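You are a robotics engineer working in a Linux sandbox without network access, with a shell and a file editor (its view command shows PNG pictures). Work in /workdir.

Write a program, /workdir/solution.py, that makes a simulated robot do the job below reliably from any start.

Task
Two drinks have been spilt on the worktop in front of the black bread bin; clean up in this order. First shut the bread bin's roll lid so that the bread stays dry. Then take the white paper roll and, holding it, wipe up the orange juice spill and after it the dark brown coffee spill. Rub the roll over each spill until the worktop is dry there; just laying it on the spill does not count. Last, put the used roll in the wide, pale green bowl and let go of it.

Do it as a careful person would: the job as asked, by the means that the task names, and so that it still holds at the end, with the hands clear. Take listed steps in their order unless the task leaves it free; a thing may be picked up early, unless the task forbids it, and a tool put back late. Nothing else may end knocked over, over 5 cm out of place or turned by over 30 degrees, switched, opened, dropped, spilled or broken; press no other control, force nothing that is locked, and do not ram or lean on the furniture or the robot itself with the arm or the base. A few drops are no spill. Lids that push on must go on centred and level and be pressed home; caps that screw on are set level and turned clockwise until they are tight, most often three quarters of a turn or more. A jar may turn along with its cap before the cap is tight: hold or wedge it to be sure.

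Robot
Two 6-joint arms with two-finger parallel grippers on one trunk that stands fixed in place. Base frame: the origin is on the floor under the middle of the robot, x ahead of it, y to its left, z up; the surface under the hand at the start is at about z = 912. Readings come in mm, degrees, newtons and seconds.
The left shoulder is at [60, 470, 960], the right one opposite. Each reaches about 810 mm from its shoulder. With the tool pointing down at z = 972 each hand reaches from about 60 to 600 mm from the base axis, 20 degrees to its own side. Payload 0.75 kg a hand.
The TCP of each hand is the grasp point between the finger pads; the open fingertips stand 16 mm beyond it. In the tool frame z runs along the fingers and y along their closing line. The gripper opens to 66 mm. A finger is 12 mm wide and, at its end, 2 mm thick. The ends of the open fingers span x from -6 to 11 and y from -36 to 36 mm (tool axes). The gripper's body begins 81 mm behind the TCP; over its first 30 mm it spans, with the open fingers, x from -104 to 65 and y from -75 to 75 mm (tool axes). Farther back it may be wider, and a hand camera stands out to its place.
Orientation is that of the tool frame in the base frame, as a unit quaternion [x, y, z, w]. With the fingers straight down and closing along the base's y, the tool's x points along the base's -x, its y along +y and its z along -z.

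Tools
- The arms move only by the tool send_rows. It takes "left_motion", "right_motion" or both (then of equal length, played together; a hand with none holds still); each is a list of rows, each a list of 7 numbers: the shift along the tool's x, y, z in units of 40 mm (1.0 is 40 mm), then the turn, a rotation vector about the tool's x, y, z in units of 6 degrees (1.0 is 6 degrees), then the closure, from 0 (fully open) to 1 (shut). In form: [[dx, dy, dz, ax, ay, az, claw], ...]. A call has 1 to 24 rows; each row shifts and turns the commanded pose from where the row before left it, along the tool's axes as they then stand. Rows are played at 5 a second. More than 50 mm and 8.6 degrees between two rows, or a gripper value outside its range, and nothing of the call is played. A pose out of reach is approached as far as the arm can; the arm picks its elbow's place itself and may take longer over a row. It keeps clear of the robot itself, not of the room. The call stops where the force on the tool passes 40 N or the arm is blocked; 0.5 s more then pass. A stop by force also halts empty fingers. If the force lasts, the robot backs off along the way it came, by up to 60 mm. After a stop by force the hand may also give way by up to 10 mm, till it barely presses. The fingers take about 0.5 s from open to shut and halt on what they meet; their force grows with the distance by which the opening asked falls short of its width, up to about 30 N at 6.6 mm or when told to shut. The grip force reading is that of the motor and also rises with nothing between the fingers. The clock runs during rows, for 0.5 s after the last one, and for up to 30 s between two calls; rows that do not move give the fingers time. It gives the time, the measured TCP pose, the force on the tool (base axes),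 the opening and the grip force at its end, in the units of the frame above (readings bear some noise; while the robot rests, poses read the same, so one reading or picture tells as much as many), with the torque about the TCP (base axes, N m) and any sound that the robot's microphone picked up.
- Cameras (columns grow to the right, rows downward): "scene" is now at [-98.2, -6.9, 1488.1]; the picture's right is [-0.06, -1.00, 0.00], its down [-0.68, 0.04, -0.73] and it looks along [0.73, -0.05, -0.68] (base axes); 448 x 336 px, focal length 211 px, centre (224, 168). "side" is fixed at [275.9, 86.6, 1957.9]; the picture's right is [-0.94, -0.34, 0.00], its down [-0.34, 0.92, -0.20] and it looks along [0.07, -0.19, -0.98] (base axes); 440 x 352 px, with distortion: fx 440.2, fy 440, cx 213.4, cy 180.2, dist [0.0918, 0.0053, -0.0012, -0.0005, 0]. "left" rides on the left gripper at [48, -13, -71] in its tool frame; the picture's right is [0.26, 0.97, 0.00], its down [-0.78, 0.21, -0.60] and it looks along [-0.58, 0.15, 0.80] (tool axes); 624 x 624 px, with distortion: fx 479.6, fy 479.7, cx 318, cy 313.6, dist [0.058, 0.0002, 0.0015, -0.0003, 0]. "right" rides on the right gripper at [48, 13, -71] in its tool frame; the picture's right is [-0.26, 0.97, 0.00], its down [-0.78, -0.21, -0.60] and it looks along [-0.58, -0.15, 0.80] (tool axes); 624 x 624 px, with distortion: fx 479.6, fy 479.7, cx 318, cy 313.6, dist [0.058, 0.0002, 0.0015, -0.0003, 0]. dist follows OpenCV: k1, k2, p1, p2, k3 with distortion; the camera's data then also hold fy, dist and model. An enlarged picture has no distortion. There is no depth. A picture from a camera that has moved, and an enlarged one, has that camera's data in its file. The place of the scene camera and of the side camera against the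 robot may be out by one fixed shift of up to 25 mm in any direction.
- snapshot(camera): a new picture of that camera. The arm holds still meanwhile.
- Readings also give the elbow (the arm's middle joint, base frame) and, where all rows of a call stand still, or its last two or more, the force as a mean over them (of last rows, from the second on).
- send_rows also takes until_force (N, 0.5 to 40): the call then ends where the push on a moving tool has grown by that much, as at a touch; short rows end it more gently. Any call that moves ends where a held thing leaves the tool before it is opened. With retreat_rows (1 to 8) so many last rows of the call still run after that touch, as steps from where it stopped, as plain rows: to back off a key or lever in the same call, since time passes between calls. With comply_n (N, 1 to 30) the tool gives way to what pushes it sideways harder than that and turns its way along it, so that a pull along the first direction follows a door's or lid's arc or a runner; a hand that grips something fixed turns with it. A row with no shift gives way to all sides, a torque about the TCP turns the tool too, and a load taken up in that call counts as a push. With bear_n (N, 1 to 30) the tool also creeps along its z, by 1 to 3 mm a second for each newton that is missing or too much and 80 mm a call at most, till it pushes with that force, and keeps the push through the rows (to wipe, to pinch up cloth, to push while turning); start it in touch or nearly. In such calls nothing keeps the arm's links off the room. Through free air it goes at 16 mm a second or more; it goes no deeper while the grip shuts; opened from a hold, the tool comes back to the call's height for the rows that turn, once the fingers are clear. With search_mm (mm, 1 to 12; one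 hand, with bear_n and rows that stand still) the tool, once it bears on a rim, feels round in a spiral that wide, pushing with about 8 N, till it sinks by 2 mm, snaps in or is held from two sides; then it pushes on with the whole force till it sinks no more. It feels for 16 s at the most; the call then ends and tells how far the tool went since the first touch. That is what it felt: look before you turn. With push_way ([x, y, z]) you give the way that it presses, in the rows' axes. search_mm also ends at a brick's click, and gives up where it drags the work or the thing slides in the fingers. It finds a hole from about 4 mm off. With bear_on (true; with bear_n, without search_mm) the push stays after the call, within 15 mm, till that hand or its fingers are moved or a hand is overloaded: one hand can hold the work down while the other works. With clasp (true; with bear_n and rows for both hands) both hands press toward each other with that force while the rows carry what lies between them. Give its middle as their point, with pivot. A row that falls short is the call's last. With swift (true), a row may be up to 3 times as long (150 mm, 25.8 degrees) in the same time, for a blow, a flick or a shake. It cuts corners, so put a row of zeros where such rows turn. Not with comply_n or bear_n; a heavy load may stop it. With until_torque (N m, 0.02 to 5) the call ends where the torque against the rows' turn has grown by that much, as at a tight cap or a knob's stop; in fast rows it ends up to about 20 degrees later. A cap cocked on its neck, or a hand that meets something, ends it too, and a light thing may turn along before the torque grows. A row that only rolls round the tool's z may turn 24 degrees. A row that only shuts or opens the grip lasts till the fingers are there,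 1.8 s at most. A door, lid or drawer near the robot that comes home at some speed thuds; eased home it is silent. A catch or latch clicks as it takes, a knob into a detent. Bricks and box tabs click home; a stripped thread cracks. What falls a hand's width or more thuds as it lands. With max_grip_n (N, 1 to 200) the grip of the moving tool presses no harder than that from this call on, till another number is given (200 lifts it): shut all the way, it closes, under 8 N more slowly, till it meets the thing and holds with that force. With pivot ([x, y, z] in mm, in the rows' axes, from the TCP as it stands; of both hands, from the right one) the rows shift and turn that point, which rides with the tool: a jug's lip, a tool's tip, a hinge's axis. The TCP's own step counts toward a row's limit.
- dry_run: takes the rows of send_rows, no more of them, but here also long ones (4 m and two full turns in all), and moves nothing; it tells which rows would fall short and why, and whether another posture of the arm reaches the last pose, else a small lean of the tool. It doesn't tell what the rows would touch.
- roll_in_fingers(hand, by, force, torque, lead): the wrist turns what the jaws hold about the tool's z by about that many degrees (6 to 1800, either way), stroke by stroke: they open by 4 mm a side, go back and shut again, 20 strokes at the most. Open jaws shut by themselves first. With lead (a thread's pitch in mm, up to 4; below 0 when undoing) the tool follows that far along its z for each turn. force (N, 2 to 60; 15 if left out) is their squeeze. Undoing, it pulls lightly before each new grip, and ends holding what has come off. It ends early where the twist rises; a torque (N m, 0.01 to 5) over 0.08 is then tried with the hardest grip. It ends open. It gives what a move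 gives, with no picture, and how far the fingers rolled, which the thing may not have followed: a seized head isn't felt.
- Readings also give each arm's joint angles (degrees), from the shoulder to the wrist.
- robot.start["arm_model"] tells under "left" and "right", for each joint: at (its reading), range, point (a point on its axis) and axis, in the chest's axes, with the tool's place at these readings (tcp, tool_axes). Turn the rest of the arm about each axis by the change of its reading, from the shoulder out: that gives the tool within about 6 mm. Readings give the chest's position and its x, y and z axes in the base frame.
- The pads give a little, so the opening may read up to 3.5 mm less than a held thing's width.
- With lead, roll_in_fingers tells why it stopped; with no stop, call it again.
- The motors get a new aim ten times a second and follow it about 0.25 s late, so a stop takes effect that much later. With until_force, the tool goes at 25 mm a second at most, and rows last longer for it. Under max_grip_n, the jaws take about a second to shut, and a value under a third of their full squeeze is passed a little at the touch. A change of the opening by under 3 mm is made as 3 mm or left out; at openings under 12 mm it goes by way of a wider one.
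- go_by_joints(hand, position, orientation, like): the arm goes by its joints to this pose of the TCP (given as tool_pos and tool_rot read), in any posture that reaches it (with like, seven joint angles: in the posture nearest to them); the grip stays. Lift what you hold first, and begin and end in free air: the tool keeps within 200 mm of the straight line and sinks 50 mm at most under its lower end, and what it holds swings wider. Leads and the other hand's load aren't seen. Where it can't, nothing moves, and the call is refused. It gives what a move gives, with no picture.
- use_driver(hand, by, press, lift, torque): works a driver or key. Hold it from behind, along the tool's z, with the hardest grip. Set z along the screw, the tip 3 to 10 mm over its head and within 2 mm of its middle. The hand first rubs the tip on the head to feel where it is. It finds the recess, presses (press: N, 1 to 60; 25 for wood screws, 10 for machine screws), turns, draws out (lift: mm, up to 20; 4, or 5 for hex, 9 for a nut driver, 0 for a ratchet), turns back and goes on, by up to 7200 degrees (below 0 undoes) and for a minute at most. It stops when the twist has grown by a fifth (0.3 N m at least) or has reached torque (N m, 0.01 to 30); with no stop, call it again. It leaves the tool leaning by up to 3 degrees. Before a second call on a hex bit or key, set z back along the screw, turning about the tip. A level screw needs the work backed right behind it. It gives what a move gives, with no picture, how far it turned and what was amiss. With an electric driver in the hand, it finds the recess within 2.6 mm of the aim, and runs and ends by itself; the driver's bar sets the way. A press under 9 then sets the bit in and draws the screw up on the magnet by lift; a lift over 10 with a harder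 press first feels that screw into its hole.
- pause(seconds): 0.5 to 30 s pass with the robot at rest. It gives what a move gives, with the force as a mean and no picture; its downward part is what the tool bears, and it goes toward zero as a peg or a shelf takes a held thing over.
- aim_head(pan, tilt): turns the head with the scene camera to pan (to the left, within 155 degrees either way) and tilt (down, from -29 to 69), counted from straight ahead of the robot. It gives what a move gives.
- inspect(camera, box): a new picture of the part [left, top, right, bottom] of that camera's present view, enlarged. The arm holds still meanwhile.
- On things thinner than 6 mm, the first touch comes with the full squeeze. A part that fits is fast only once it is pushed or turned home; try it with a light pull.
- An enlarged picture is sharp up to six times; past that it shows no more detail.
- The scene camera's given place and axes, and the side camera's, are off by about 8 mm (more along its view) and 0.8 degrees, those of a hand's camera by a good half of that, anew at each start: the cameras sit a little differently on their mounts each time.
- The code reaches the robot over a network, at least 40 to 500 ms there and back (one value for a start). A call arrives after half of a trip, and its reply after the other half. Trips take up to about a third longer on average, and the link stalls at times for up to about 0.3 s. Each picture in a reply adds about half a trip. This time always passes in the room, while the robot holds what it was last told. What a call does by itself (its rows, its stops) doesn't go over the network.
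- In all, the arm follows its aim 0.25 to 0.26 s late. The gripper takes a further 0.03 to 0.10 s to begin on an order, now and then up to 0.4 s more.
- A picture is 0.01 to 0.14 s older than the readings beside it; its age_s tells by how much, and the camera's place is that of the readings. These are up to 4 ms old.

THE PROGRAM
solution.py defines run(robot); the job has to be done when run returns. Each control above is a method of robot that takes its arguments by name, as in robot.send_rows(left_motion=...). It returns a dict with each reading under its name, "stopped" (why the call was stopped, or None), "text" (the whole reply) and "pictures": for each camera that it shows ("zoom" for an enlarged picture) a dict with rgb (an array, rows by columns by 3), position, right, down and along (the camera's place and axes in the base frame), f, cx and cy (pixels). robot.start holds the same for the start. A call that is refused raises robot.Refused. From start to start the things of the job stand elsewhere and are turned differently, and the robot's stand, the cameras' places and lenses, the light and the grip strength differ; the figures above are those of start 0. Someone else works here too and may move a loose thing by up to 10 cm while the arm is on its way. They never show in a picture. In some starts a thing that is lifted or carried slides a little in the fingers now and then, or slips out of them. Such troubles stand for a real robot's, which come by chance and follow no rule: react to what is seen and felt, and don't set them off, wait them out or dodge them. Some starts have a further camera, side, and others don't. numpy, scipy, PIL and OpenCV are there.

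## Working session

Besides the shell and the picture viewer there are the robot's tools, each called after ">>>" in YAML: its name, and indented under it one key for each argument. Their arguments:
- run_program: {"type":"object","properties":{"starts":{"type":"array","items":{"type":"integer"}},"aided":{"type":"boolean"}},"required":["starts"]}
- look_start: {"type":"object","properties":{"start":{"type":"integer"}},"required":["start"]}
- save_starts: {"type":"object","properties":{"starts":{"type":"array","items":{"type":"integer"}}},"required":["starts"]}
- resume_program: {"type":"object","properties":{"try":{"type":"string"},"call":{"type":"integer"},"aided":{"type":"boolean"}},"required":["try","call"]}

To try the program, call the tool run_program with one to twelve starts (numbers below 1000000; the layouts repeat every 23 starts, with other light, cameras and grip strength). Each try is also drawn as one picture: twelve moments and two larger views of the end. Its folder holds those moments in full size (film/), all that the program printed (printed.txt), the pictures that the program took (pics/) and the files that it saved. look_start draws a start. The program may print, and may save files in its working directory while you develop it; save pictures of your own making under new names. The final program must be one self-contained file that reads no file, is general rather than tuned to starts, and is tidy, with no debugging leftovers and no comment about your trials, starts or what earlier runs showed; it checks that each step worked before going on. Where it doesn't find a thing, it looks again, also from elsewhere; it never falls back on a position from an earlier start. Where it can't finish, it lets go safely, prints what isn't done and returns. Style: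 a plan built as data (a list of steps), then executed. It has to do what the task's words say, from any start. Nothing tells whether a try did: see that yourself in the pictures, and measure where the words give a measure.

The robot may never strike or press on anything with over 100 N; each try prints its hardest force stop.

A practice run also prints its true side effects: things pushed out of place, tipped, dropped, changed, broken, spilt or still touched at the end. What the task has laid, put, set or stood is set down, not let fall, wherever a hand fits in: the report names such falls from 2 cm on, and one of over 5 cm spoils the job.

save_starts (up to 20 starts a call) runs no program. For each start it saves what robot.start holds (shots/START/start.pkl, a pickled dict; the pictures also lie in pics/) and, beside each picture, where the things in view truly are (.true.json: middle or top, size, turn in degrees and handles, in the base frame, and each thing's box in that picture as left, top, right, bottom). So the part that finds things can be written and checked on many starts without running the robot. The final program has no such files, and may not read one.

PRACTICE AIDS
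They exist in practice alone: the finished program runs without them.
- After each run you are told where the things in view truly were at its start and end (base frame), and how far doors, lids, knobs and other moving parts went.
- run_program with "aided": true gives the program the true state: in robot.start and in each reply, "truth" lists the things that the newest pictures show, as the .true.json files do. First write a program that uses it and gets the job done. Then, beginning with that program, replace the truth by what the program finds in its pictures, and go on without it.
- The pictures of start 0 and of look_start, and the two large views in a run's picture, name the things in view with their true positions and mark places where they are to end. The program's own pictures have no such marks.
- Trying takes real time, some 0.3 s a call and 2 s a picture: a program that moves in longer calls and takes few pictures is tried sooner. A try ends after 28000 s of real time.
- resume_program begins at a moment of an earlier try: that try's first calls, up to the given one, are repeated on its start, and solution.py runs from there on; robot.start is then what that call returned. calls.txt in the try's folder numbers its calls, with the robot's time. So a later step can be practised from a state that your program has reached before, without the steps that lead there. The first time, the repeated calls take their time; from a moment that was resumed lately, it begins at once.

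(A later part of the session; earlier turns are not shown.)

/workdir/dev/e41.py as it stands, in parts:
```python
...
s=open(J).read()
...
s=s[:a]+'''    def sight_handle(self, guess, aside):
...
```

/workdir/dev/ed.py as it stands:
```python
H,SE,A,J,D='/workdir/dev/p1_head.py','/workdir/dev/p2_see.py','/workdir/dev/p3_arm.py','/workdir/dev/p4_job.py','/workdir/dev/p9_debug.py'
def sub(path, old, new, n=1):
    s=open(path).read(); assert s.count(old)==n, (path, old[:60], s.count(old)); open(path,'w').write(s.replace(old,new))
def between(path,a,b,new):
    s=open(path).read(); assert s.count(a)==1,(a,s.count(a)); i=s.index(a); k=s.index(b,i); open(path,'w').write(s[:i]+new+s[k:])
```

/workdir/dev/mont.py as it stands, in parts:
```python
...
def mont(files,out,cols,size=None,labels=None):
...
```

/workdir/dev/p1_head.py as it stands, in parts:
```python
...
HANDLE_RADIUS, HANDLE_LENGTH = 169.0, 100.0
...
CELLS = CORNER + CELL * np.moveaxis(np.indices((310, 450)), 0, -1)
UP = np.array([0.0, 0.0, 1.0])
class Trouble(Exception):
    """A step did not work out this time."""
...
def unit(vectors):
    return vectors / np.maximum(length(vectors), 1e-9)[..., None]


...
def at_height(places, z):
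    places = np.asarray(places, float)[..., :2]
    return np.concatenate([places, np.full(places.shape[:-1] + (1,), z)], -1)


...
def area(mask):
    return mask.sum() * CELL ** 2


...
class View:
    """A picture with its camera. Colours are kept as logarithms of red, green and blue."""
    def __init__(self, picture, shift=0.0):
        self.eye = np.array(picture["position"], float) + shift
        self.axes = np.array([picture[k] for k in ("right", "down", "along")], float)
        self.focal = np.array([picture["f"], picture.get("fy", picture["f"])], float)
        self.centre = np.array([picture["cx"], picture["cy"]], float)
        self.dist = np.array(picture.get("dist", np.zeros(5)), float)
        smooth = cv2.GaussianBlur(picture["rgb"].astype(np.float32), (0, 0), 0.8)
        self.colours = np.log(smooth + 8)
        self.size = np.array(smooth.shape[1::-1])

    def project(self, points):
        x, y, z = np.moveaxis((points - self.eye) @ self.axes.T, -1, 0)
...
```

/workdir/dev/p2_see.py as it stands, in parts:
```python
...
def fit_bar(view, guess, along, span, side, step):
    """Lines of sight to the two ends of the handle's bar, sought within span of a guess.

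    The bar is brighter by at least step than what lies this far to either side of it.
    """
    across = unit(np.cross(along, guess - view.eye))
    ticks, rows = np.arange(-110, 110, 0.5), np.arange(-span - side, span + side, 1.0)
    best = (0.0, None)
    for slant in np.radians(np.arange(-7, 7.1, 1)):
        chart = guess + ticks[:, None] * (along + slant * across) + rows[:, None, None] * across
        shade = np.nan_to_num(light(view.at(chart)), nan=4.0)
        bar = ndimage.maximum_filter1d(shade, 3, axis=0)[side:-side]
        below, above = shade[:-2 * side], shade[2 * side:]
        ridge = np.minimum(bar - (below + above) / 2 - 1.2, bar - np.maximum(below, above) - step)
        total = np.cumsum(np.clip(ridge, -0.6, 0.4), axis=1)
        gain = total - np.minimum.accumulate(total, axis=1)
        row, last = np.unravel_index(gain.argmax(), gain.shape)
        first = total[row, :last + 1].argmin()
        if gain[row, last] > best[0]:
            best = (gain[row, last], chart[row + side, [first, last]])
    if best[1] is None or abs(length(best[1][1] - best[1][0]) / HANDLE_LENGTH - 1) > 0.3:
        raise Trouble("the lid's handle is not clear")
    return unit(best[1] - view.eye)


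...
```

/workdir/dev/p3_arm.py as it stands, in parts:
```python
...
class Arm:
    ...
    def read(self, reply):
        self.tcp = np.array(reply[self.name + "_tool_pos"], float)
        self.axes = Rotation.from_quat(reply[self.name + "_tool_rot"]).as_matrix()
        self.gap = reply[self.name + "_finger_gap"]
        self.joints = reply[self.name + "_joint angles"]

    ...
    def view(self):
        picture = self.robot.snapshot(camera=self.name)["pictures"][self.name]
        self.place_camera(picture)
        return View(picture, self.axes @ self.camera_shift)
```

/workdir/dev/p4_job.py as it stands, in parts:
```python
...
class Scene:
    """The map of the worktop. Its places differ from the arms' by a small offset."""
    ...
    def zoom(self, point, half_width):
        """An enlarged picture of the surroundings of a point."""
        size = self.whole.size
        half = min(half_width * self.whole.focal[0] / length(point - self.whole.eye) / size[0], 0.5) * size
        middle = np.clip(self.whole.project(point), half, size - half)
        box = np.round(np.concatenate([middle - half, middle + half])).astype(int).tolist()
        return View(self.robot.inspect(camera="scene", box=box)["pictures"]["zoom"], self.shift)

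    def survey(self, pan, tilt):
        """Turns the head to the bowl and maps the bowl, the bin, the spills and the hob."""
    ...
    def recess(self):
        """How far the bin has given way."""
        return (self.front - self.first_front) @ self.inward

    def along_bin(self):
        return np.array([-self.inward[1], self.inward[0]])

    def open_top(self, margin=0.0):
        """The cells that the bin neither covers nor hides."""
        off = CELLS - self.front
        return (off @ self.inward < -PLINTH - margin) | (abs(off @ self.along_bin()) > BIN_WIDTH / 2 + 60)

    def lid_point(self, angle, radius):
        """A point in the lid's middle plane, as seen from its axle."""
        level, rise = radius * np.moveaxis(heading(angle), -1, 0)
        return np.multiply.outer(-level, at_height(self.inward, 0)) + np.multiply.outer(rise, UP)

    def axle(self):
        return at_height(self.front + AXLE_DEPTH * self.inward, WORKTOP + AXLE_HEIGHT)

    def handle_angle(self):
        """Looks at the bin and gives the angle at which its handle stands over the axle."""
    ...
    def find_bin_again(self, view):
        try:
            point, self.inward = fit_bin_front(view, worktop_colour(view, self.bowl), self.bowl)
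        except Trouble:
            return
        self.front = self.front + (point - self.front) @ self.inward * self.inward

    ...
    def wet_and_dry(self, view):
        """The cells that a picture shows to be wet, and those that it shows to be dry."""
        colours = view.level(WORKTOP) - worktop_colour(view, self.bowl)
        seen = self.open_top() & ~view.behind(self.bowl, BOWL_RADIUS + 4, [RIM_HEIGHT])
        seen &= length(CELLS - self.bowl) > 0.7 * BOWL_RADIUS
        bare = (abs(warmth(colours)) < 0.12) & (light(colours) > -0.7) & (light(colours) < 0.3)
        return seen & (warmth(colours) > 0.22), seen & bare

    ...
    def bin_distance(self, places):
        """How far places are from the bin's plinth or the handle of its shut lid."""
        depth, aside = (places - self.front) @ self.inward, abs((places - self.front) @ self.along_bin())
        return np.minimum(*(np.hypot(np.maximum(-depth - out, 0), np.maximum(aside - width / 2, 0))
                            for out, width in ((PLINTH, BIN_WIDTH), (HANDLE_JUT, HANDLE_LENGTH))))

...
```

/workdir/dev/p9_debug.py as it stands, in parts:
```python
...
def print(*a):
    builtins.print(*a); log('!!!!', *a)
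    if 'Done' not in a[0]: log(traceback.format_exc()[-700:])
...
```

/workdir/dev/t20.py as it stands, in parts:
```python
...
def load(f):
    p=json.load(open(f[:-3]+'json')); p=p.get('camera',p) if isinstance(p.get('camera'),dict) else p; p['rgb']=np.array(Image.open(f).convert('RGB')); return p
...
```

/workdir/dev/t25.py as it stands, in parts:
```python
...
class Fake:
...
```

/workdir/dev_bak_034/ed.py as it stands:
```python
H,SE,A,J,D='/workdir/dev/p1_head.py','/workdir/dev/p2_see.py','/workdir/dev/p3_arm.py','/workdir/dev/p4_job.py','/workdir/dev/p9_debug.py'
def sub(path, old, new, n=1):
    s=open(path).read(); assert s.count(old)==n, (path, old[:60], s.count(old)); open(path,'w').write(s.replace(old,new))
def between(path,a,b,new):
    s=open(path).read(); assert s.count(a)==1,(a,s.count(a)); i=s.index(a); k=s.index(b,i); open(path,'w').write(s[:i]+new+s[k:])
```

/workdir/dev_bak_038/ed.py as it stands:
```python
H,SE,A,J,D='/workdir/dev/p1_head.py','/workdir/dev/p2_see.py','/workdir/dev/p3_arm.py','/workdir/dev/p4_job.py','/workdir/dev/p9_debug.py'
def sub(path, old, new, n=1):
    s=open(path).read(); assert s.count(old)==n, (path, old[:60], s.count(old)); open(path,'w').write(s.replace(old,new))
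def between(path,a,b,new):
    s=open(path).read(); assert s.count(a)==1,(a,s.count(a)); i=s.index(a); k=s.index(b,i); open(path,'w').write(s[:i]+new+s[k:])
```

```bash
cd /workdir/dev && cat > t40.py <<'E'
from t25 import *
def go(d):
    r=Fake(d); s=Scene(r); s.survey(0,0)
    z=sorted(glob.glob(d+'/pics/*zoom.png')); out=[]
    for f in z[2:]:
        v=View(load(f),s.shift); s.zoom=lambda *a:v
        keep=s.front.copy(),s.inward.copy()
        try:
            s.find_bin_again(v)
            mid=s.axle()+s.lid_point(12 if out else 50,HANDLE_RADIUS); px=v.project(mid)
            if not 8<px[1]<v.size[1]-8: raise Trouble()
            along=at_height(s.along_bin(),0)
            sight=unit(fit_bar(v,mid,along,30,side=7,step=0.5).sum(0))
            ang=np.arange(0,85,.2); arc=s.axle()+s.lid_point(ang,HANDLE_RADIUS)-v.eye
            a=ang[abs(arc@np.cross(sight,along)).argmin()]
            wet,_=s.wet_and_dry(v); wet&=(s.bin_distance(CELLS)<14)&(abs((CELLS-s.front)@s.along_bin())<70)&s.open_top(2)
            out.append((int(os.path.basename(f)[:3]),a,s.recess(),area(wet)))
        except Trouble: s.front,s.inward=keep
    return d[-3:]+' '+' '.join(f'{n}:{a:.1f}/{r:.0f}/{w:.0f}' for n,a,r,w in out[1:2]+out[-8:])
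if __name__=='__main__':
    from multiprocessing import Pool
    ds=[d for p in sys.argv[1:] for d in sorted(glob.glob('/workdir/runs/%s_*'%p)) if '153' not in d]
    print('\n'.join(Pool(6).map(go,ds)))
E
python3 t40.py 038 039
```

```text
128 31:9.4/-3/1156 111:9.4/-1/1108 113:9.4/-1/1108 138:9.8/-2/124 149:9.4/3/0 159:9.4/6/0 191:9.4/7/0 192:9.8/6/0 193:9.8/6/0
129 31:9.8/-2/1148 106:9.4/-1/1096 108:9.4/-1/1064 134:9.4/-1/204 145:9.8/4/8 156:9.4/6/0 189:9.0/7/0 190:9.4/6/0 191:9.8/6/0
134 29:10.2/-3/1180 109:9.8/-2/1160 111:9.4/-1/1160 113:9.8/-1/1164 139:10.2/-0/132 150:9.8/4/0 186:9.4/7/0 187:9.8/5/0 188:9.8/6/0
137 29:9.8/-2/1120 121:9.8/-1/1060 147:9.8/-2/208 170:9.8/-1/164 182:9.4/2/120 193:9.4/5/60 227:9.4/7/0 228:9.8/6/32 229:9.8/6/32
138 29:9.8/-2/1164 224:13.2/0/272 226:13.2/0/284 240:13.2/3/0 256:13.2/3/16 286:12.8/4/0 287:13.4/2/40 297:10.2/3/40 298:10.2/3/36
139 29:10.2/-2/1156 114:9.8/-1/1132 140:9.8/-2/168 151:9.8/2/104 162:9.8/4/104 172:9.8/6/12 204:9.8/7/0 205:9.8/6/32 206:9.8/6/32
140 30:9.8/-2/1116 115:9.4/-1/1080 117:9.4/-1/1076 145:9.4/4/0 166:13.2/5/0 200:12.8/6/0 201:13.2/6/12 211:9.8/4/12 212:9.8/4/8
141 29:9.8/-2/1096 113:9.4/-1/1016 139:9.4/-2/196 150:9.8/2/0 160:9.4/4/4 171:9.8/5/68 207:9.4/8/0 208:9.4/7/24 209:9.8/7/8
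142 31:9.8/-1/1172 205:10.2/4/72 215:9.8/5/24 235:9.8/7/0 237:9.8/7/0 240:9.8/8/0 250:9.8/8/0 251:10.2/7/0 252:9.8/7/0
143 29:10.2/-3/1136 170:9.8/-2/144 181:9.8/-2/104 191:9.8/-2/96 202:9.8/-0/132 212:10.2/4/4 243:9.4/4/0 244:10.2/3/40 245:9.8/4/32
144 29:9.8/-2/1164 137:9.8/0/144 148:10.8/3/4 159:13.2/5/0 170:15.2/5/0 200:15.2/6/0 201:15.6/5/0 210:9.8/5/0 211:9.8/5/0
145 30:10.2/-2/1140 194:16.4/2/44 203:16.4/2/40 205:16.4/1/48 216:17.0/2/0 246:16.6/4/0 247:17.4/1/0 256:10.2/1/0 257:10.2/1/0
146 31:9.8/-2/1160 105:9.8/-1/1156 107:9.8/-1/1148 109:9.8/-1/1136 135:9.4/-2/140 146:9.8/2/120 157:9.8/6/36 190:9.4/7/0 191:9.8/6/52
147 31:9.8/-2/1144 137:9.8/-1/108 151:9.8/-1/132 169:9.8/-2/120 171:9.8/-2/108 182:9.8/2/44 192:9.8/4/0 224:9.4/5/0 225:9.8/3/0
148 31:9.8/-3/1108 110:9.8/-2/1088 112:9.8/-2/1088 114:9.8/-2/1088 141:9.8/-2/148 152:12.0/2/24 185:11.6/3/8 186:12.0/1/48 196:9.8/2/44
149 29:9.8/-2/1176 154:9.4/-1/1124 156:9.8/-1/1132 164:9.4/-2/1152 167:9.4/-1/1120 169:9.4/-1/1120 192:9.8/-2/176 227:9.4/2/32 228:9.8/1/88
150 29:9.8/-2/1116 158:9.8/-2/128 173:9.8/-1/176 198:9.8/-2/132 200:9.8/-2/132 211:9.8/-1/196 233:9.8/2/152 271:9.4/5/44 272:9.8/4/120
151 32:10.2/-2/852 142:9.8/-1/716 144:9.4/-1/724 146:9.4/-1/636 172:9.8/-1/136 183:9.8/-1/96 194:9.4/3/0 227:9.4/3/0 228:9.8/2/20
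152 31:9.8/-2/1108 145:9.8/-2/128 157:9.8/-2/136 169:9.8/-2/148 181:9.4/-0/132 193:9.4/4/0 203:9.8/7/0 233:9.4/7/0 234:9.8/7/0
154 31:10.2/-2/1048 261:13.2/2/264 272:12.8/2/72 282:13.2/3/32 292:13.2/5/0 302:13.0/7/0 335:12.8/8/0 336:13.2/6/0 345:9.8/6/0
155 30:9.8/-2/1148 114:9.8/-1/1008 141:10.2/-1/228 152:10.2/-1/152 164:9.8/3/80 175:9.8/6/20 185:9.8/6/0 219:9.8/7/0 220:10.2/6/16
156 29:10.2/-2/1176 137:10.2/-1/352 168:10.2/-1/188 192:10.2/-0/216 215:9.8/1/172 230:10.2/5/56 240:10.2/6/0 268:9.8/6/0 269:10.2/6/44
157 31:9.8/-2/1104 112:9.0/-2/1084 121:9.8/-2/1080 124:9.4/-2/1084 126:9.0/-2/1068 153:9.4/-2/40 164:9.8/4/0 196:9.0/5/0 197:9.8/4/0
```

```bash
cd /workdir/dev && sed -i 's/for n,a,r,w in out\[1:2\]+out\[-8:\])/for n,a,r,w in (out[1:] if os.environ.get("ALL") else out[1:2]+out[-8:]))/; s/\/workdir\/runs\/%s_\*/\/workdir\/runs\/%s*/' t40.py && ALL=1 python3 t40.py 038_start138 038_start145 039_start154 038_start144 038_start140; cut -c1-170 ../runs/038_start145/log.txt | grep -n "" | awk -F: '{print}' | grep -n "!!!!\|^[0-9]*:> " | cut -c1-110 | tail -50
```

```text
138 29:9.8/-2/1164 31:9.4/-1/1144 63:9.8/-1/1128 81:10.2/-1/924 95:9.8/-1/1160 115:10.2/-1/1112 117:10.2/-1/1116 121:10.2/-1/1144 125:9.8/-1/1116 133:10.2/-1/1156 136:9.8/-1/1160 138:9.8/-1/1152 163:10.2/-1/348 174:10.2/-1/196 185:10.2/-1/192 195:13.2/0/276 210:13.2/1/268 224:13.2/0/272 226:13.2/0/284 240:13.2/3/0 256:13.2/3/16 286:12.8/4/0 287:13.4/2/40 297:10.2/3/40 298:10.2/3/36
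145 30:10.2/-2/1140 32:9.8/-1/1128 58:9.8/-2/1128 83:9.8/-2/1124 86:9.8/-1/1096 89:10.2/-2/1120 92:9.8/-2/1136 94:9.8/-1/1056 102:9.8/-2/1140 104:9.4/-2/1128 107:9.8/-1/1116 132:11.6/1/292 148:11.6/1/260 157:11.6/1/284 159:11.6/1/276 170:12.0/0/28 181:16.4/1/56 194:16.4/2/44 203:16.4/2/40 205:16.4/1/48 216:17.0/2/0 246:16.6/4/0 247:17.4/1/0 256:10.2/1/0 257:10.2/1/0
154 31:10.2/-2/1048 33:9.8/-1/1020 66:9.8/-1/1044 91:9.8/-2/1004 105:9.4/-1/1028 121:9.8/-1/1016 124:9.8/-2/1032 127:9.8/-1/1008 129:9.8/-2/1032 131:9.8/-1/1056 134:9.8/-1/992 148:13.2/-0/1056 163:13.2/-0/1040 177:13.4/-0/972 204:13.4/-1/988 206:13.4/-1/1040 208:13.4/-1/1020 233:13.2/2/284 248:13.2/2/236 259:13.2/2/264 261:13.2/2/264 272:12.8/2/72 282:13.2/3/32 292:13.2/5/0 302:13.0/7/0 335:12.8/8/0 336:13.2/6/0 345:9.8/6/0
144 29:9.8/-2/1164 31:9.4/-1/1100 63:9.8/-1/1136 87:9.8/-2/1124 89:9.8/-1/1112 93:9.8/-1/1064 97:9.8/-1/1064 107:9.8/-1/1132 109:9.8/-1/1144 111:9.8/-1/1128 137:9.8/0/144 148:10.8/3/4 159:13.2/5/0 170:15.2/5/0 200:15.2/6/0 201:15.6/5/0 210:9.8/5/0 211:9.8/5/0
140 30:9.8/-2/1116 32:9.0/-1/1016 67:9.4/-1/1084 91:9.4/-1/1064 93:9.4/-1/1068 97:9.4/-1/1084 99:9.4/-1/1092 101:9.4/-1/1088 103:9.4/-1/1068 112:9.4/-1/1052 115:9.4/-1/1080 117:9.4/-1/1076 145:9.4/4/0 166:13.2/5/0 200:12.8/6/0 201:13.2/6/12 211:9.8/4/12 212:9.8/4/8
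135:135:> rub juice coffee [131] 4
143:143:> check_spill juice
145:145:> look_at_held_roll right 
150:150:> check_spill juice
152:152:> look_at_held_roll right 
157:157:> wipe 0
159:159:> check_spill coffee
161:161:> look_at_held_roll right 
165:165:> look_under_rim left coffee
171:171:> rub coffee None [4047] 6
191:191:> check_spill coffee
193:193:> look_at_held_roll right 
195:195:> let_go right
205:205:!!!! wipe up the coffee: the roll had turned in the fingers
222:222:> recover
226:226:> wipe 1
234:234:> grasp right [ 513.  -321.5] 24
249:249:> look_at_held_roll right
255:255:> check_spill coffee
257:257:> look_at_held_roll right 
261:261:> look_under_rim left coffee
264:264:> ease_bowl coffee None
266:266:> rub coffee None [0] 4
268:268:> rub_along_bin coffee None [87]
277:277:> check_spill coffee
279:279:> look_at_held_roll right 
285:285:> ease_bowl coffee None
287:287:> rub coffee None [0] 4
289:289:> rub_along_bin coffee None [15]
298:298:> check_spill coffee
300:300:> look_at_held_roll right 
302:302:> let_go right
310:310:!!!! wipe up the coffee: the roll had turned in the fingers
327:327:> recover
331:331:> wipe 2
339:339:> grasp right [ 510.  -329.5] 24
354:354:> look_at_held_roll right
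360:360:> check_spill coffee
362:362:> look_at_held_roll right 
366:366:> look_under_rim left coffee
369:369:> ease_bowl coffee None
371:371:> rub coffee None [0] 4
373:373:> rub_along_bin coffee None [17]
382:382:> check_spill coffee
384:384:> look_at_held_roll right 
391:391:> put_in_bowl 0
407:407:> set_down right 1014.7
412:412:> let_go right
427:427:> shut_lid 0
441:441:!!!! Done.
```

```bash
cd /workdir && python3 - <<'E'
from PIL import Image, ImageDraw
L=[('039_start154',(134,148,163)),('038_start138',(174,185,195)),('038_start145',(132,170,181)),('038_start144',(148,159,170)),('038_start140',(145,166)),('039_start148',(141,152))]
W,H=400,300
fs=[(d,n) for d,ns in L for n in ns]
im=Image.new('RGB',(W*4,H*4))
for i,(d,n) in enumerate(fs):
    a=Image.open(f'runs/{d}/pics/{n:03d}_zoom.png').convert('RGB').resize((W,H)); ImageDraw.Draw(a).text((3,3),f'{d[-3:]} {n}',fill='yellow')
    im.paste(a,((i%4)*W,(i//4)*H))
im.save('dev/m2.png')
E
grep -n -A9 "> rub_along_bin" runs/038_start144/log.txt | cut -c1-150 | head -34; sed -n 298,300p runs/038_start145/log.txt | cut -c1-150;  sed -n 289,297p runs/038_start145/log.txt | cut -c1-150
```

```text
209:> rub_along_bin coffee None [51]
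210-   111 r 19 B t 285.4 tcp [556.5, -204.9, 1008.1] aim [ 553.9 -199.4 1009.4] F [-14.2, -11.0, 9.3] gap 32.9  
211-   112 r 23 B t 290.6 tcp [568.0, -185.3, 1008.2] aim [ 549.9 -199.3 1008.1] F [-16.3, -5.7, -0.3] gap 32.2  
212-   113 r 23 B t 295.8 tcp [568.3, -167.0, 1007.9] aim [ 549.9 -199.3 1008.1] F [-17.1, -11.7, 7.0] gap 31.8  
213-   114 r 23 B t 301.0 tcp [569.3, -160.7, 1008.8] aim [ 549.9 -199.3 1008.1] F [8.1, 10.5, 21.1] gap 32.5  
214-   115 r 23 B t 306.2 tcp [569.7, -180.3, 1008.6] aim [ 549.9 -199.3 1008.1] F [11.4, 14.0, 10.9] gap 32.2  
215-   116 r 23 B t 311.4 tcp [555.9, -199.3, 1009.0] aim [ 549.9 -199.3 1008.1] F [16.5, 7.2, 11.3] gap 32.2  
216-< rub_along_bin None off [  2.2 -19.5] z 1009.4 bowl [ 326.4 -136. ] front [ 609.5 -153.4] -0.9 {'juice': 0, 'coffee': 204}
217-   117 r 22 B t 316.4 tcp [549.2, -336.8, 1009.5] aim [ 546.3 -331.6 1009. ] F [0.5, -4.3, 7.8] gap 31.8  
218-> check_spill coffee
--
230:> rub_along_bin coffee None [34]
231-   120 r 19 B t 321.8 tcp [558.1, -204.5, 1008.4] aim [ 554.7 -200.  1009.5] F [-15.0, -11.8, 8.9] gap 32.5  
232-   121 r 24 B t 327.2 tcp [571.2, -184.8, 1008.3] aim [ 550.7 -200.  1008.4] F [-19.1, -9.5, -0.8] gap 32.2  
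233-   122 r 23 B t 332.4 tcp [572.0, -164.1, 1007.9] aim [ 550.7 -200.  1008.4] F [-20.5, -11.8, 10.2] gap 31.8  
234-   123 r 23 B t 337.6 tcp [573.4, -159.4, 1009.0] aim [ 550.7 -200.  1008.4] F [13.0, 14.1, 20.0] gap 32.2  
235-   124 r 23 B t 342.8 tcp [572.8, -182.5, 1008.8] aim [ 550.7 -200.  1008.4] F [11.5, 13.3, 13.4] gap 32.2  
236-   125 r 23 B t 348.0 tcp [557.6, -199.1, 1010.2] aim [ 550.7 -200.  1008.4] F [18.7, 8.1, 12.6] gap 31.8  
237-< rub_along_bin None off [  0.7 -20.5] z 1009.5 bowl [ 326.4 -136. ] front [ 611.9 -153.4] -1.3 {'juice': 0, 'coffee': 136}
238-   126 r 22 B t 353.0 tcp [550.6, -336.2, 1010.3] aim [ 546.8 -332.6 1010.2] F [5.3, -2.9, 8.5] gap 31.8  
239-> check_spill coffee
--
251:> rub_along_bin coffee None [16]
252-   129 r 19 B t 358.3 tcp [559.6, -203.4, 1009.3] aim [ 556.8 -199.8 1010.3] F [-15.6, -9.0, 9.1] gap 32.9  
253-   130 r 24 B t 363.7 tcp [574.5, -184.7, 1009.2] aim [ 552.8 -199.7 1009.3] F [-18.5, -8.5, -0.4] gap 32.2  
254-   131 r 23 B t 368.9 tcp [575.5, -165.5, 1008.7] aim [ 552.8 -199.7 1009.3] F [-21.7, -14.5, 10.2] gap 31.8  
255-   132 r 23 B t 374.1 tcp [575.9, -160.7, 1008.8] aim [ 552.8 -199.7 1009.3] F [10.1, 11.7, 20.8] gap 31.5  
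256-   133 r 23 B t 379.3 tcp [576.0, -183.6, 1008.8] aim [ 552.8 -199.7 1009.3] F [12.3, 13.5, 11.2] gap 32.2  
257-   134 r 23 B t 384.5 tcp [560.0, -199.9, 1008.7] aim [ 552.8 -199.7 1009.3] F [19.4, 6.5, 11.8] gap 31.8  
258-< rub_along_bin None off [  0.7 -20.5] z 1010.3 bowl [ 326.4 -136.5] front [ 614.  -153.5] -1.5 {'juice': 0, 'coffee': 64}
259-   135 r 22 B t 389.5 tcp [552.6, -337.4, 1009.5] aim [ 548.8 -332.6 1008.7] F [1.6, -3.7, 5.5] gap 31.8  
260-> check_spill coffee
> check_spill coffee
   146 inspect scene
> look_at_held_roll right 
> rub_along_bin coffee None [15]
   139 r 19 B t 374.9 tcp [547.6, -247.8, 1005.8] aim [ 547.2 -241.3 1005.5] F [-13.6, -9.1, 8.1] gap 31.0  
   140 r 20 B t 379.8 tcp [564.4, -227.0, 1005.6] aim [ 543.2 -241.2 1005.8] F [8.3, 7.3, 10.6] gap 29.5  
   141 r 20 B t 384.6 tcp [564.4, -220.6, 1006.2] aim [ 543.2 -241.2 1005.8] F [-17.1, -11.7, 5.0] gap 28.3  
   142 r 20 B t 389.4 tcp [566.8, -213.4, 1004.9] aim [ 543.2 -241.2 1005.8] F [9.4, 7.0, 20.3] gap 29.0  
   143 r 20 B t 394.3 tcp [564.5, -228.7, 1004.6] aim [ 543.2 -241.2 1005.8] F [11.0, 10.5, 11.4] gap 27.8  
   144 r 20 B t 399.1 tcp [546.4, -241.7, 1004.6] aim [ 543.2 -241.2 1005.8] F [17.6, 5.9, 10.5] gap 27.8  
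< rub_along_bin None off [  3.6 -15.1] z 1005.5 bowl [ 322.6 -186.7] front [ 602.8 -204.6] -0.5 {'juice': 0, 'coffee': 60}
   145 r 23 B t 404.5 tcp [537.2, -387.0, 1005.4] aim [ 540.3 -384.3 1004.6] F [-12.8, -4.1, -0.3] gap 27.8  
```

View /workdir/dev/m2.png

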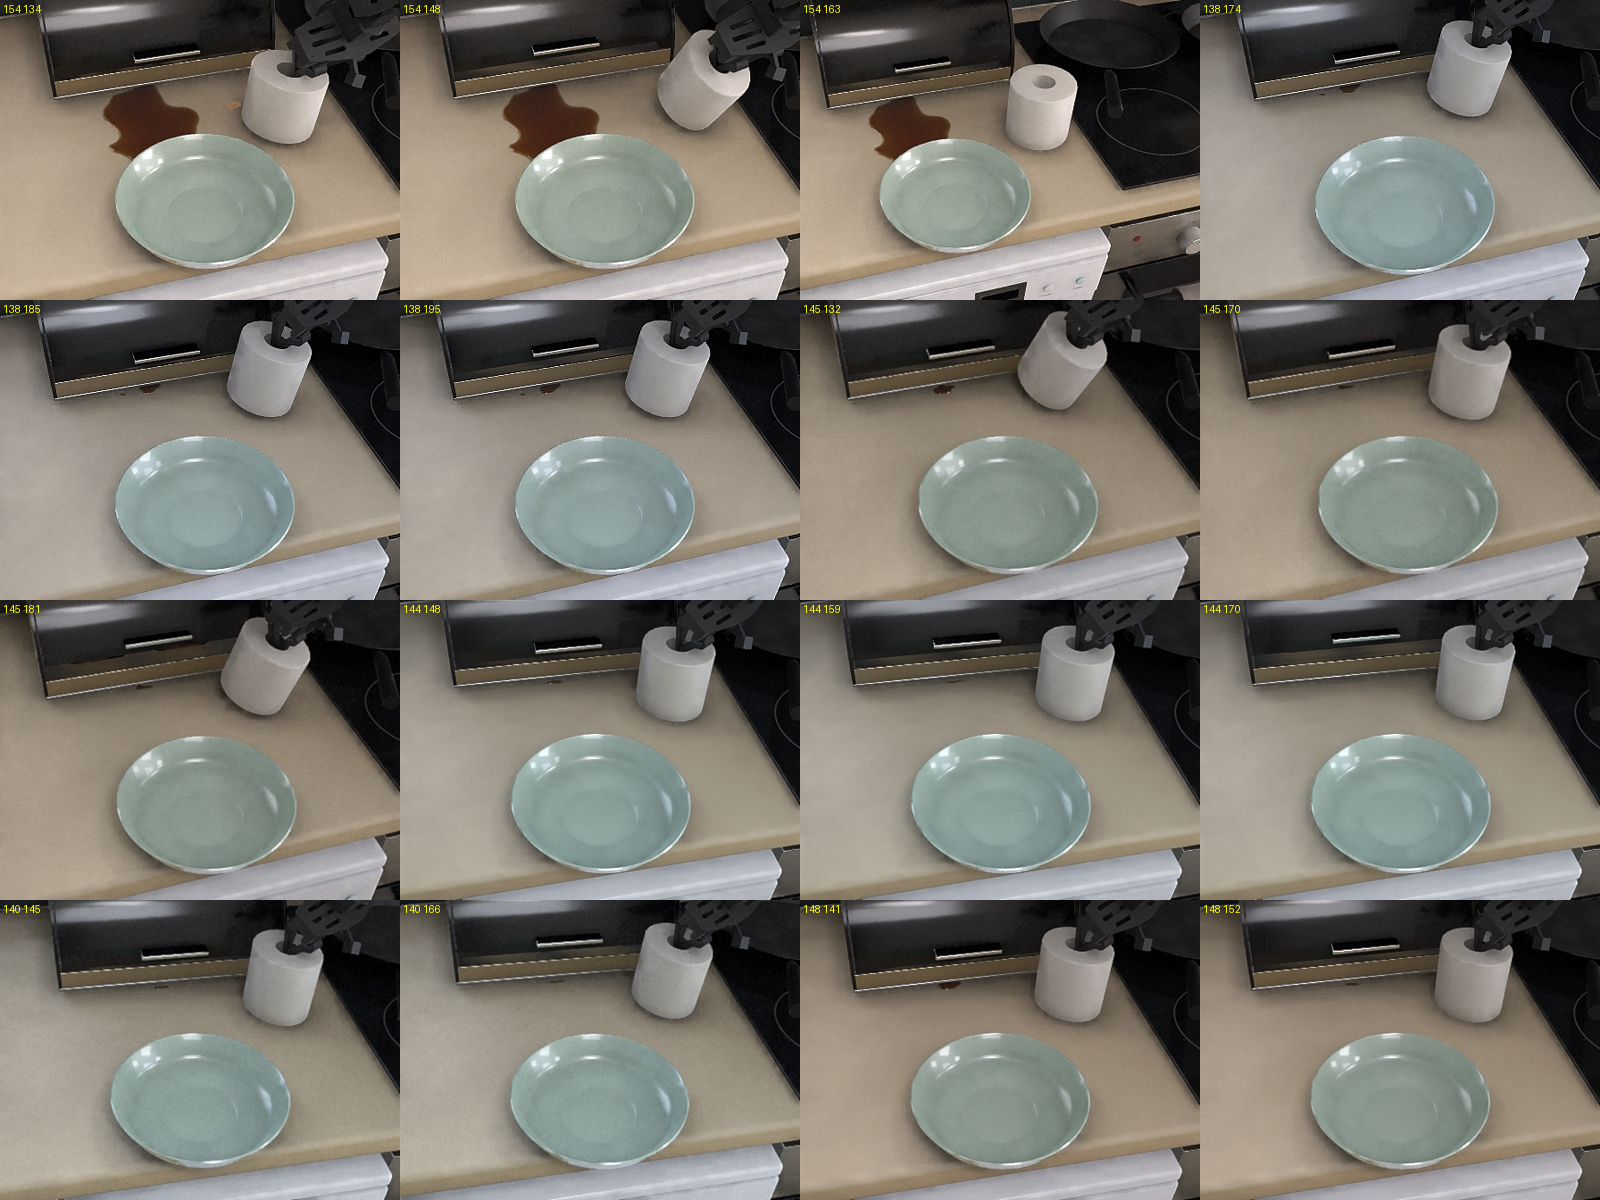

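```bash
cd /workdir && python3 - <<'E'
import glob,re,numpy as np
np.set_printoptions(precision=0,suppress=True)
v=lambda s:np.array([float(x) for x in s.split()])
E=[]
for f in sorted(glob.glob('runs/03[0-8]_*/log.txt')):
    t=open(f).read()
    m=re.search(r'< shut_lid None off \[([^\]]*)\]',t); g=re.search(r'> grasp (\w+) \[([^\]]*)\] (\d+)(.*?)(< grasp|!!!!)',t,re.S)
    if not(m and g) or g.group(1)!='right' or g.group(5)!='< grasp': continue
    c=[v(x) for x in re.findall(r'< fit_core \[([^\]]*)\]',g.group(4))]
    o=re.search(r'< grasp None off \[([^\]]*)\]',t)
    e=c[-1]-np.append(v(g.group(2))+v(m.group(1)),1012); E.append(e)
    print(f[5:17],'lid off',v(m.group(1)),'core-guess',e,'tilt',g.group(3))
E=np.array(E); print(np.median(E,0),np.percentile(abs(E-np.median(E,0)),[68,90],axis=0))
E
```

```text
030_start115 lid off [ 14. -10.] core-guess [-3.  2. -8.] tilt 34
030_start117 lid off [28. 13.] core-guess [-12.   6.   9.] tilt 36
030_start118 lid off [17.  2.] core-guess [-10.   1.  -2.] tilt 36
030_start120 lid off [28. -0.] core-guess [-2.  6.  1.] tilt 34
030_start121 lid off [10. -8.] core-guess [-12.   4.   2.] tilt 32
030_start122 lid off [34. -2.] core-guess [-12.   0.  -0.] tilt 28
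030_start123 lid off [  1. -17.] core-guess [-2.  6. -1.] tilt 36
030_start124 lid off [-0.  1.] core-guess [-9. -2.  0.] tilt 36
030_start133 lid off [17. -1.] core-guess [-8. -2.  3.] tilt 34
034_start116 lid off [ 19. -14.] core-guess [-4.  8. -4.] tilt 36
034_start119 lid off [24. 15.] core-guess [-5. -2. -2.] tilt 26
034_start125 lid off [ 24. -10.] core-guess [-8.  5.  2.] tilt 36
034_start127 lid off [19. 11.] core-guess [-32. -16.   4.] tilt 34
034_start128 lid off [19. 18.] core-guess [-6. -1.  4.] tilt 36
034_start130 lid off [4. 6.] core-guess [-7.  8.  4.] tilt 36
034_start134 lid off [22. 12.] core-guess [-12.   4.   2.] tilt 36
034_start135 lid off [ 37. -28.] core-guess [-8. 12.  2.] tilt 34
034_start136 lid off [ 31. -11.] core-guess [-6.  3.  5.] tilt 36
038_start128 lid off [18. 20.] core-guess [ 46. -30.   4.] tilt 36
038_start129 lid off [13. 25.] core-guess [-7.  1.  3.] tilt 36
038_start134 lid off [19. 12.] core-guess [-19. -24.   4.] tilt 36
038_start137 lid off [ 0. -9.] core-guess [-2. 10. -8.] tilt 34
038_start138 lid off [41. 13.] core-guess [-12.   4.  -7.] tilt 34
038_start139 lid off [ 27. -18.] core-guess [-1. 12. -4.] tilt 36
038_start140 lid off [-4.  5.] core-guess [-4.  4. 12.] tilt 36
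038_start141 lid off [22. 21.] core-guess [-2.  5. -2.] tilt 36
038_start142 lid off [-2. 21.] core-guess [-3. -2. -0.] tilt 26
038_start143 lid off [23. -6.] core-guess [-8. 10.  0.] tilt 32
038_start144 lid off [  7. -28.] core-guess [-4.  6.  0.] tilt 32
038_start145 lid off [ 19. -27.] core-guess [-14.   7.   0.] tilt 26
[-7.  4.  1.] [[4. 6. 4.]
 [7. 8. 8.]]
```

```bash
cd /workdir/dev && cat > e40.py <<'E'
from ed import *
sub(H,'''        self.size = np.array(smooth.shape[1::-1])
''','''        self.size = np.array(smooth.shape[1::-1])
        self.dazzled = np.mean(smooth.min(-1) > 248) > 0.2
''')
sub(SE,'''    The bar is brighter by at least step than what lies this far to either side of it.
    """
''','''    The bar is brighter by at least step than what lies this far to either side of it, and by far
    more than their mean. A dazzled camera shows less of that.
    """
    step, mean_step = (0.1, 0.7) if view.dazzled else (step, 1.2)
''')
sub(SE,'(below + above) / 2 - 1.2,','(below + above) / 2 - mean_step,')
E
python3 e40.py; cat > t41.py <<'E'
from t25 import *
from PIL import ImageDraw
d='/workdir/runs/039_start153'
r=Fake(d); s=Scene(r); s.survey(0,0)
ang=s.handle_angle(); g=s.axle()+s.lid_point(ang,HANDLE_RADIUS); along=at_height(s.along_bin(),0); print(ang,g)
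ims=[]
for n in (17,26,34,43):
    p=load(d+'/pics/%03d_right.png'%n); v=View(p)
    im=Image.fromarray(p['rgb']); dr=ImageDraw.Draw(im)
    try:
        S=fit_bar(v,g+8*UP,along,30,5,0.9)
        ranges=np.linalg.lstsq(S.T*[-1,1],HANDLE_LENGTH*along,rcond=None)[0]; print(n,v.dazzled,v.eye+ranges@S/2-g)
        for x,y in v.project(v.eye+100*S): dr.ellipse([x-4,y-4,x+4,y+4],fill='red')
    except Trouble as e: print(n,v.dazzled,e)
    ims.append(im.crop((0,0,624,250)))
mont(ims,'m1.png',2)
import collections
c=collections.Counter()
for f in sorted(glob.glob('/workdir/runs/03[489]_*/pics/*.png')):
    if os.path.exists(f[:-3]+'json') and 'side' not in f and View(load(f)).dazzled: c[f.split('/')[3]+f[-10:-4]]+=1
print(c)
E
python3 t41.py
```

```text
57.0 [ 677. -174. 1084.]
17 True [-6.  0. -2.]
26 True [ 3.  0. -3.]
34 True [ 7.  0. -4.]
43 True [18.  1. -6.]
Counter({'039_start153_right': 6})
```

View /workdir/dev/m1.png

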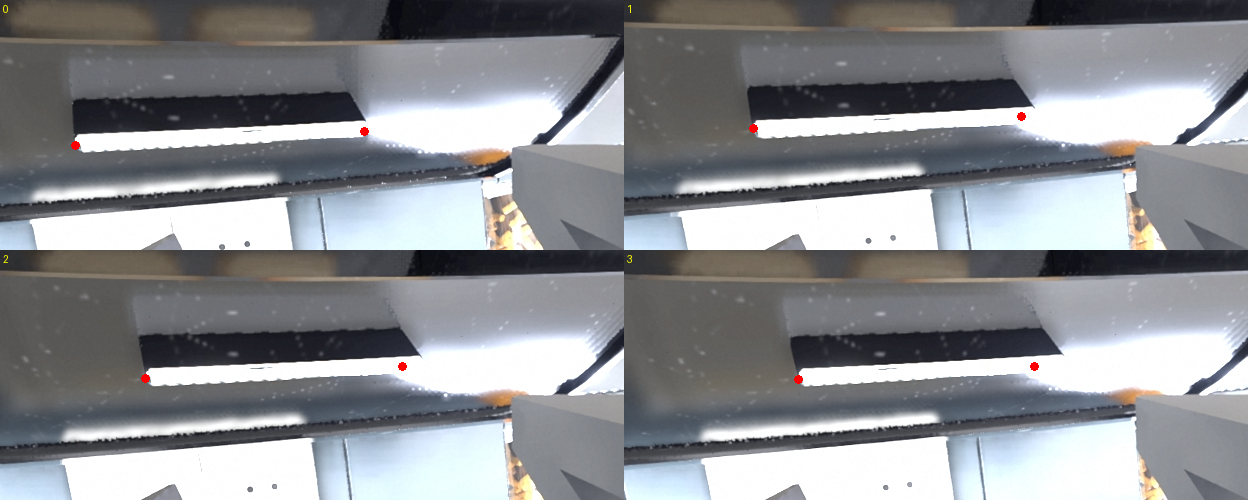

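```bash
cd /workdir/dev && cat > e41.py <<'E'
from ed import *
sub(SE,'(0.1, 0.7) if view.dazzled','(-0.3, 0.55) if view.dazzled')
sub(SE,'''more than their mean. A dazzled camera shows less of that.''','''more than their mean. To a dazzled camera, the glare on the lid is as bright as the bar.''')
E
python3 e41.py; python3 t41.py 2>&1 | head -5; grep -n "def handle_angle" -A14 p4_job.py; grep -n "SPECK" p1_head.py p4_job.py
```

```text
57.0 [ 677. -174. 1084.]
17 True [-6.  0. -2.]
26 True [-4.  1. -1.]
34 True [-4.  0. -0.]
43 True [-3.  0. -0.]
66:    def handle_angle(self):
67-        """Looks at the bin and gives the angle at which its handle stands over the axle."""
68-        middle = self.axle() + self.lid_point(35, HANDLE_RADIUS)
69-        view = self.zoom(middle - 40 * UP, 230)
70-        self.find_bin_again(view)
71-        along = at_height(self.along_bin(), 0)
72-        sight = unit(fit_bar(view, middle, along, 100, side=7, step=0.5).sum(0))
73-        angles = np.arange(0, 85, 0.2)
74-        arc = self.axle() + self.lid_point(angles, HANDLE_RADIUS) - view.eye
75-        best = abs(arc @ np.cross(sight, along)).argmin()
76-        aside = (sight * (arc[best] @ sight) - arc[best]) @ along
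77-        self.front = self.front + aside * along[:2]
78-        return angles[best]
79-
80-    def find_bin_again(self, view):
p1_head.py:40:SPECK, DROP, DROPS = 16.0, 40.0, 250.0                  # wet areas
p4_job.py:530:        while area(scene.wet[name]) >= SPECK and self.rounds[name] < RUB_ROUNDS:
```

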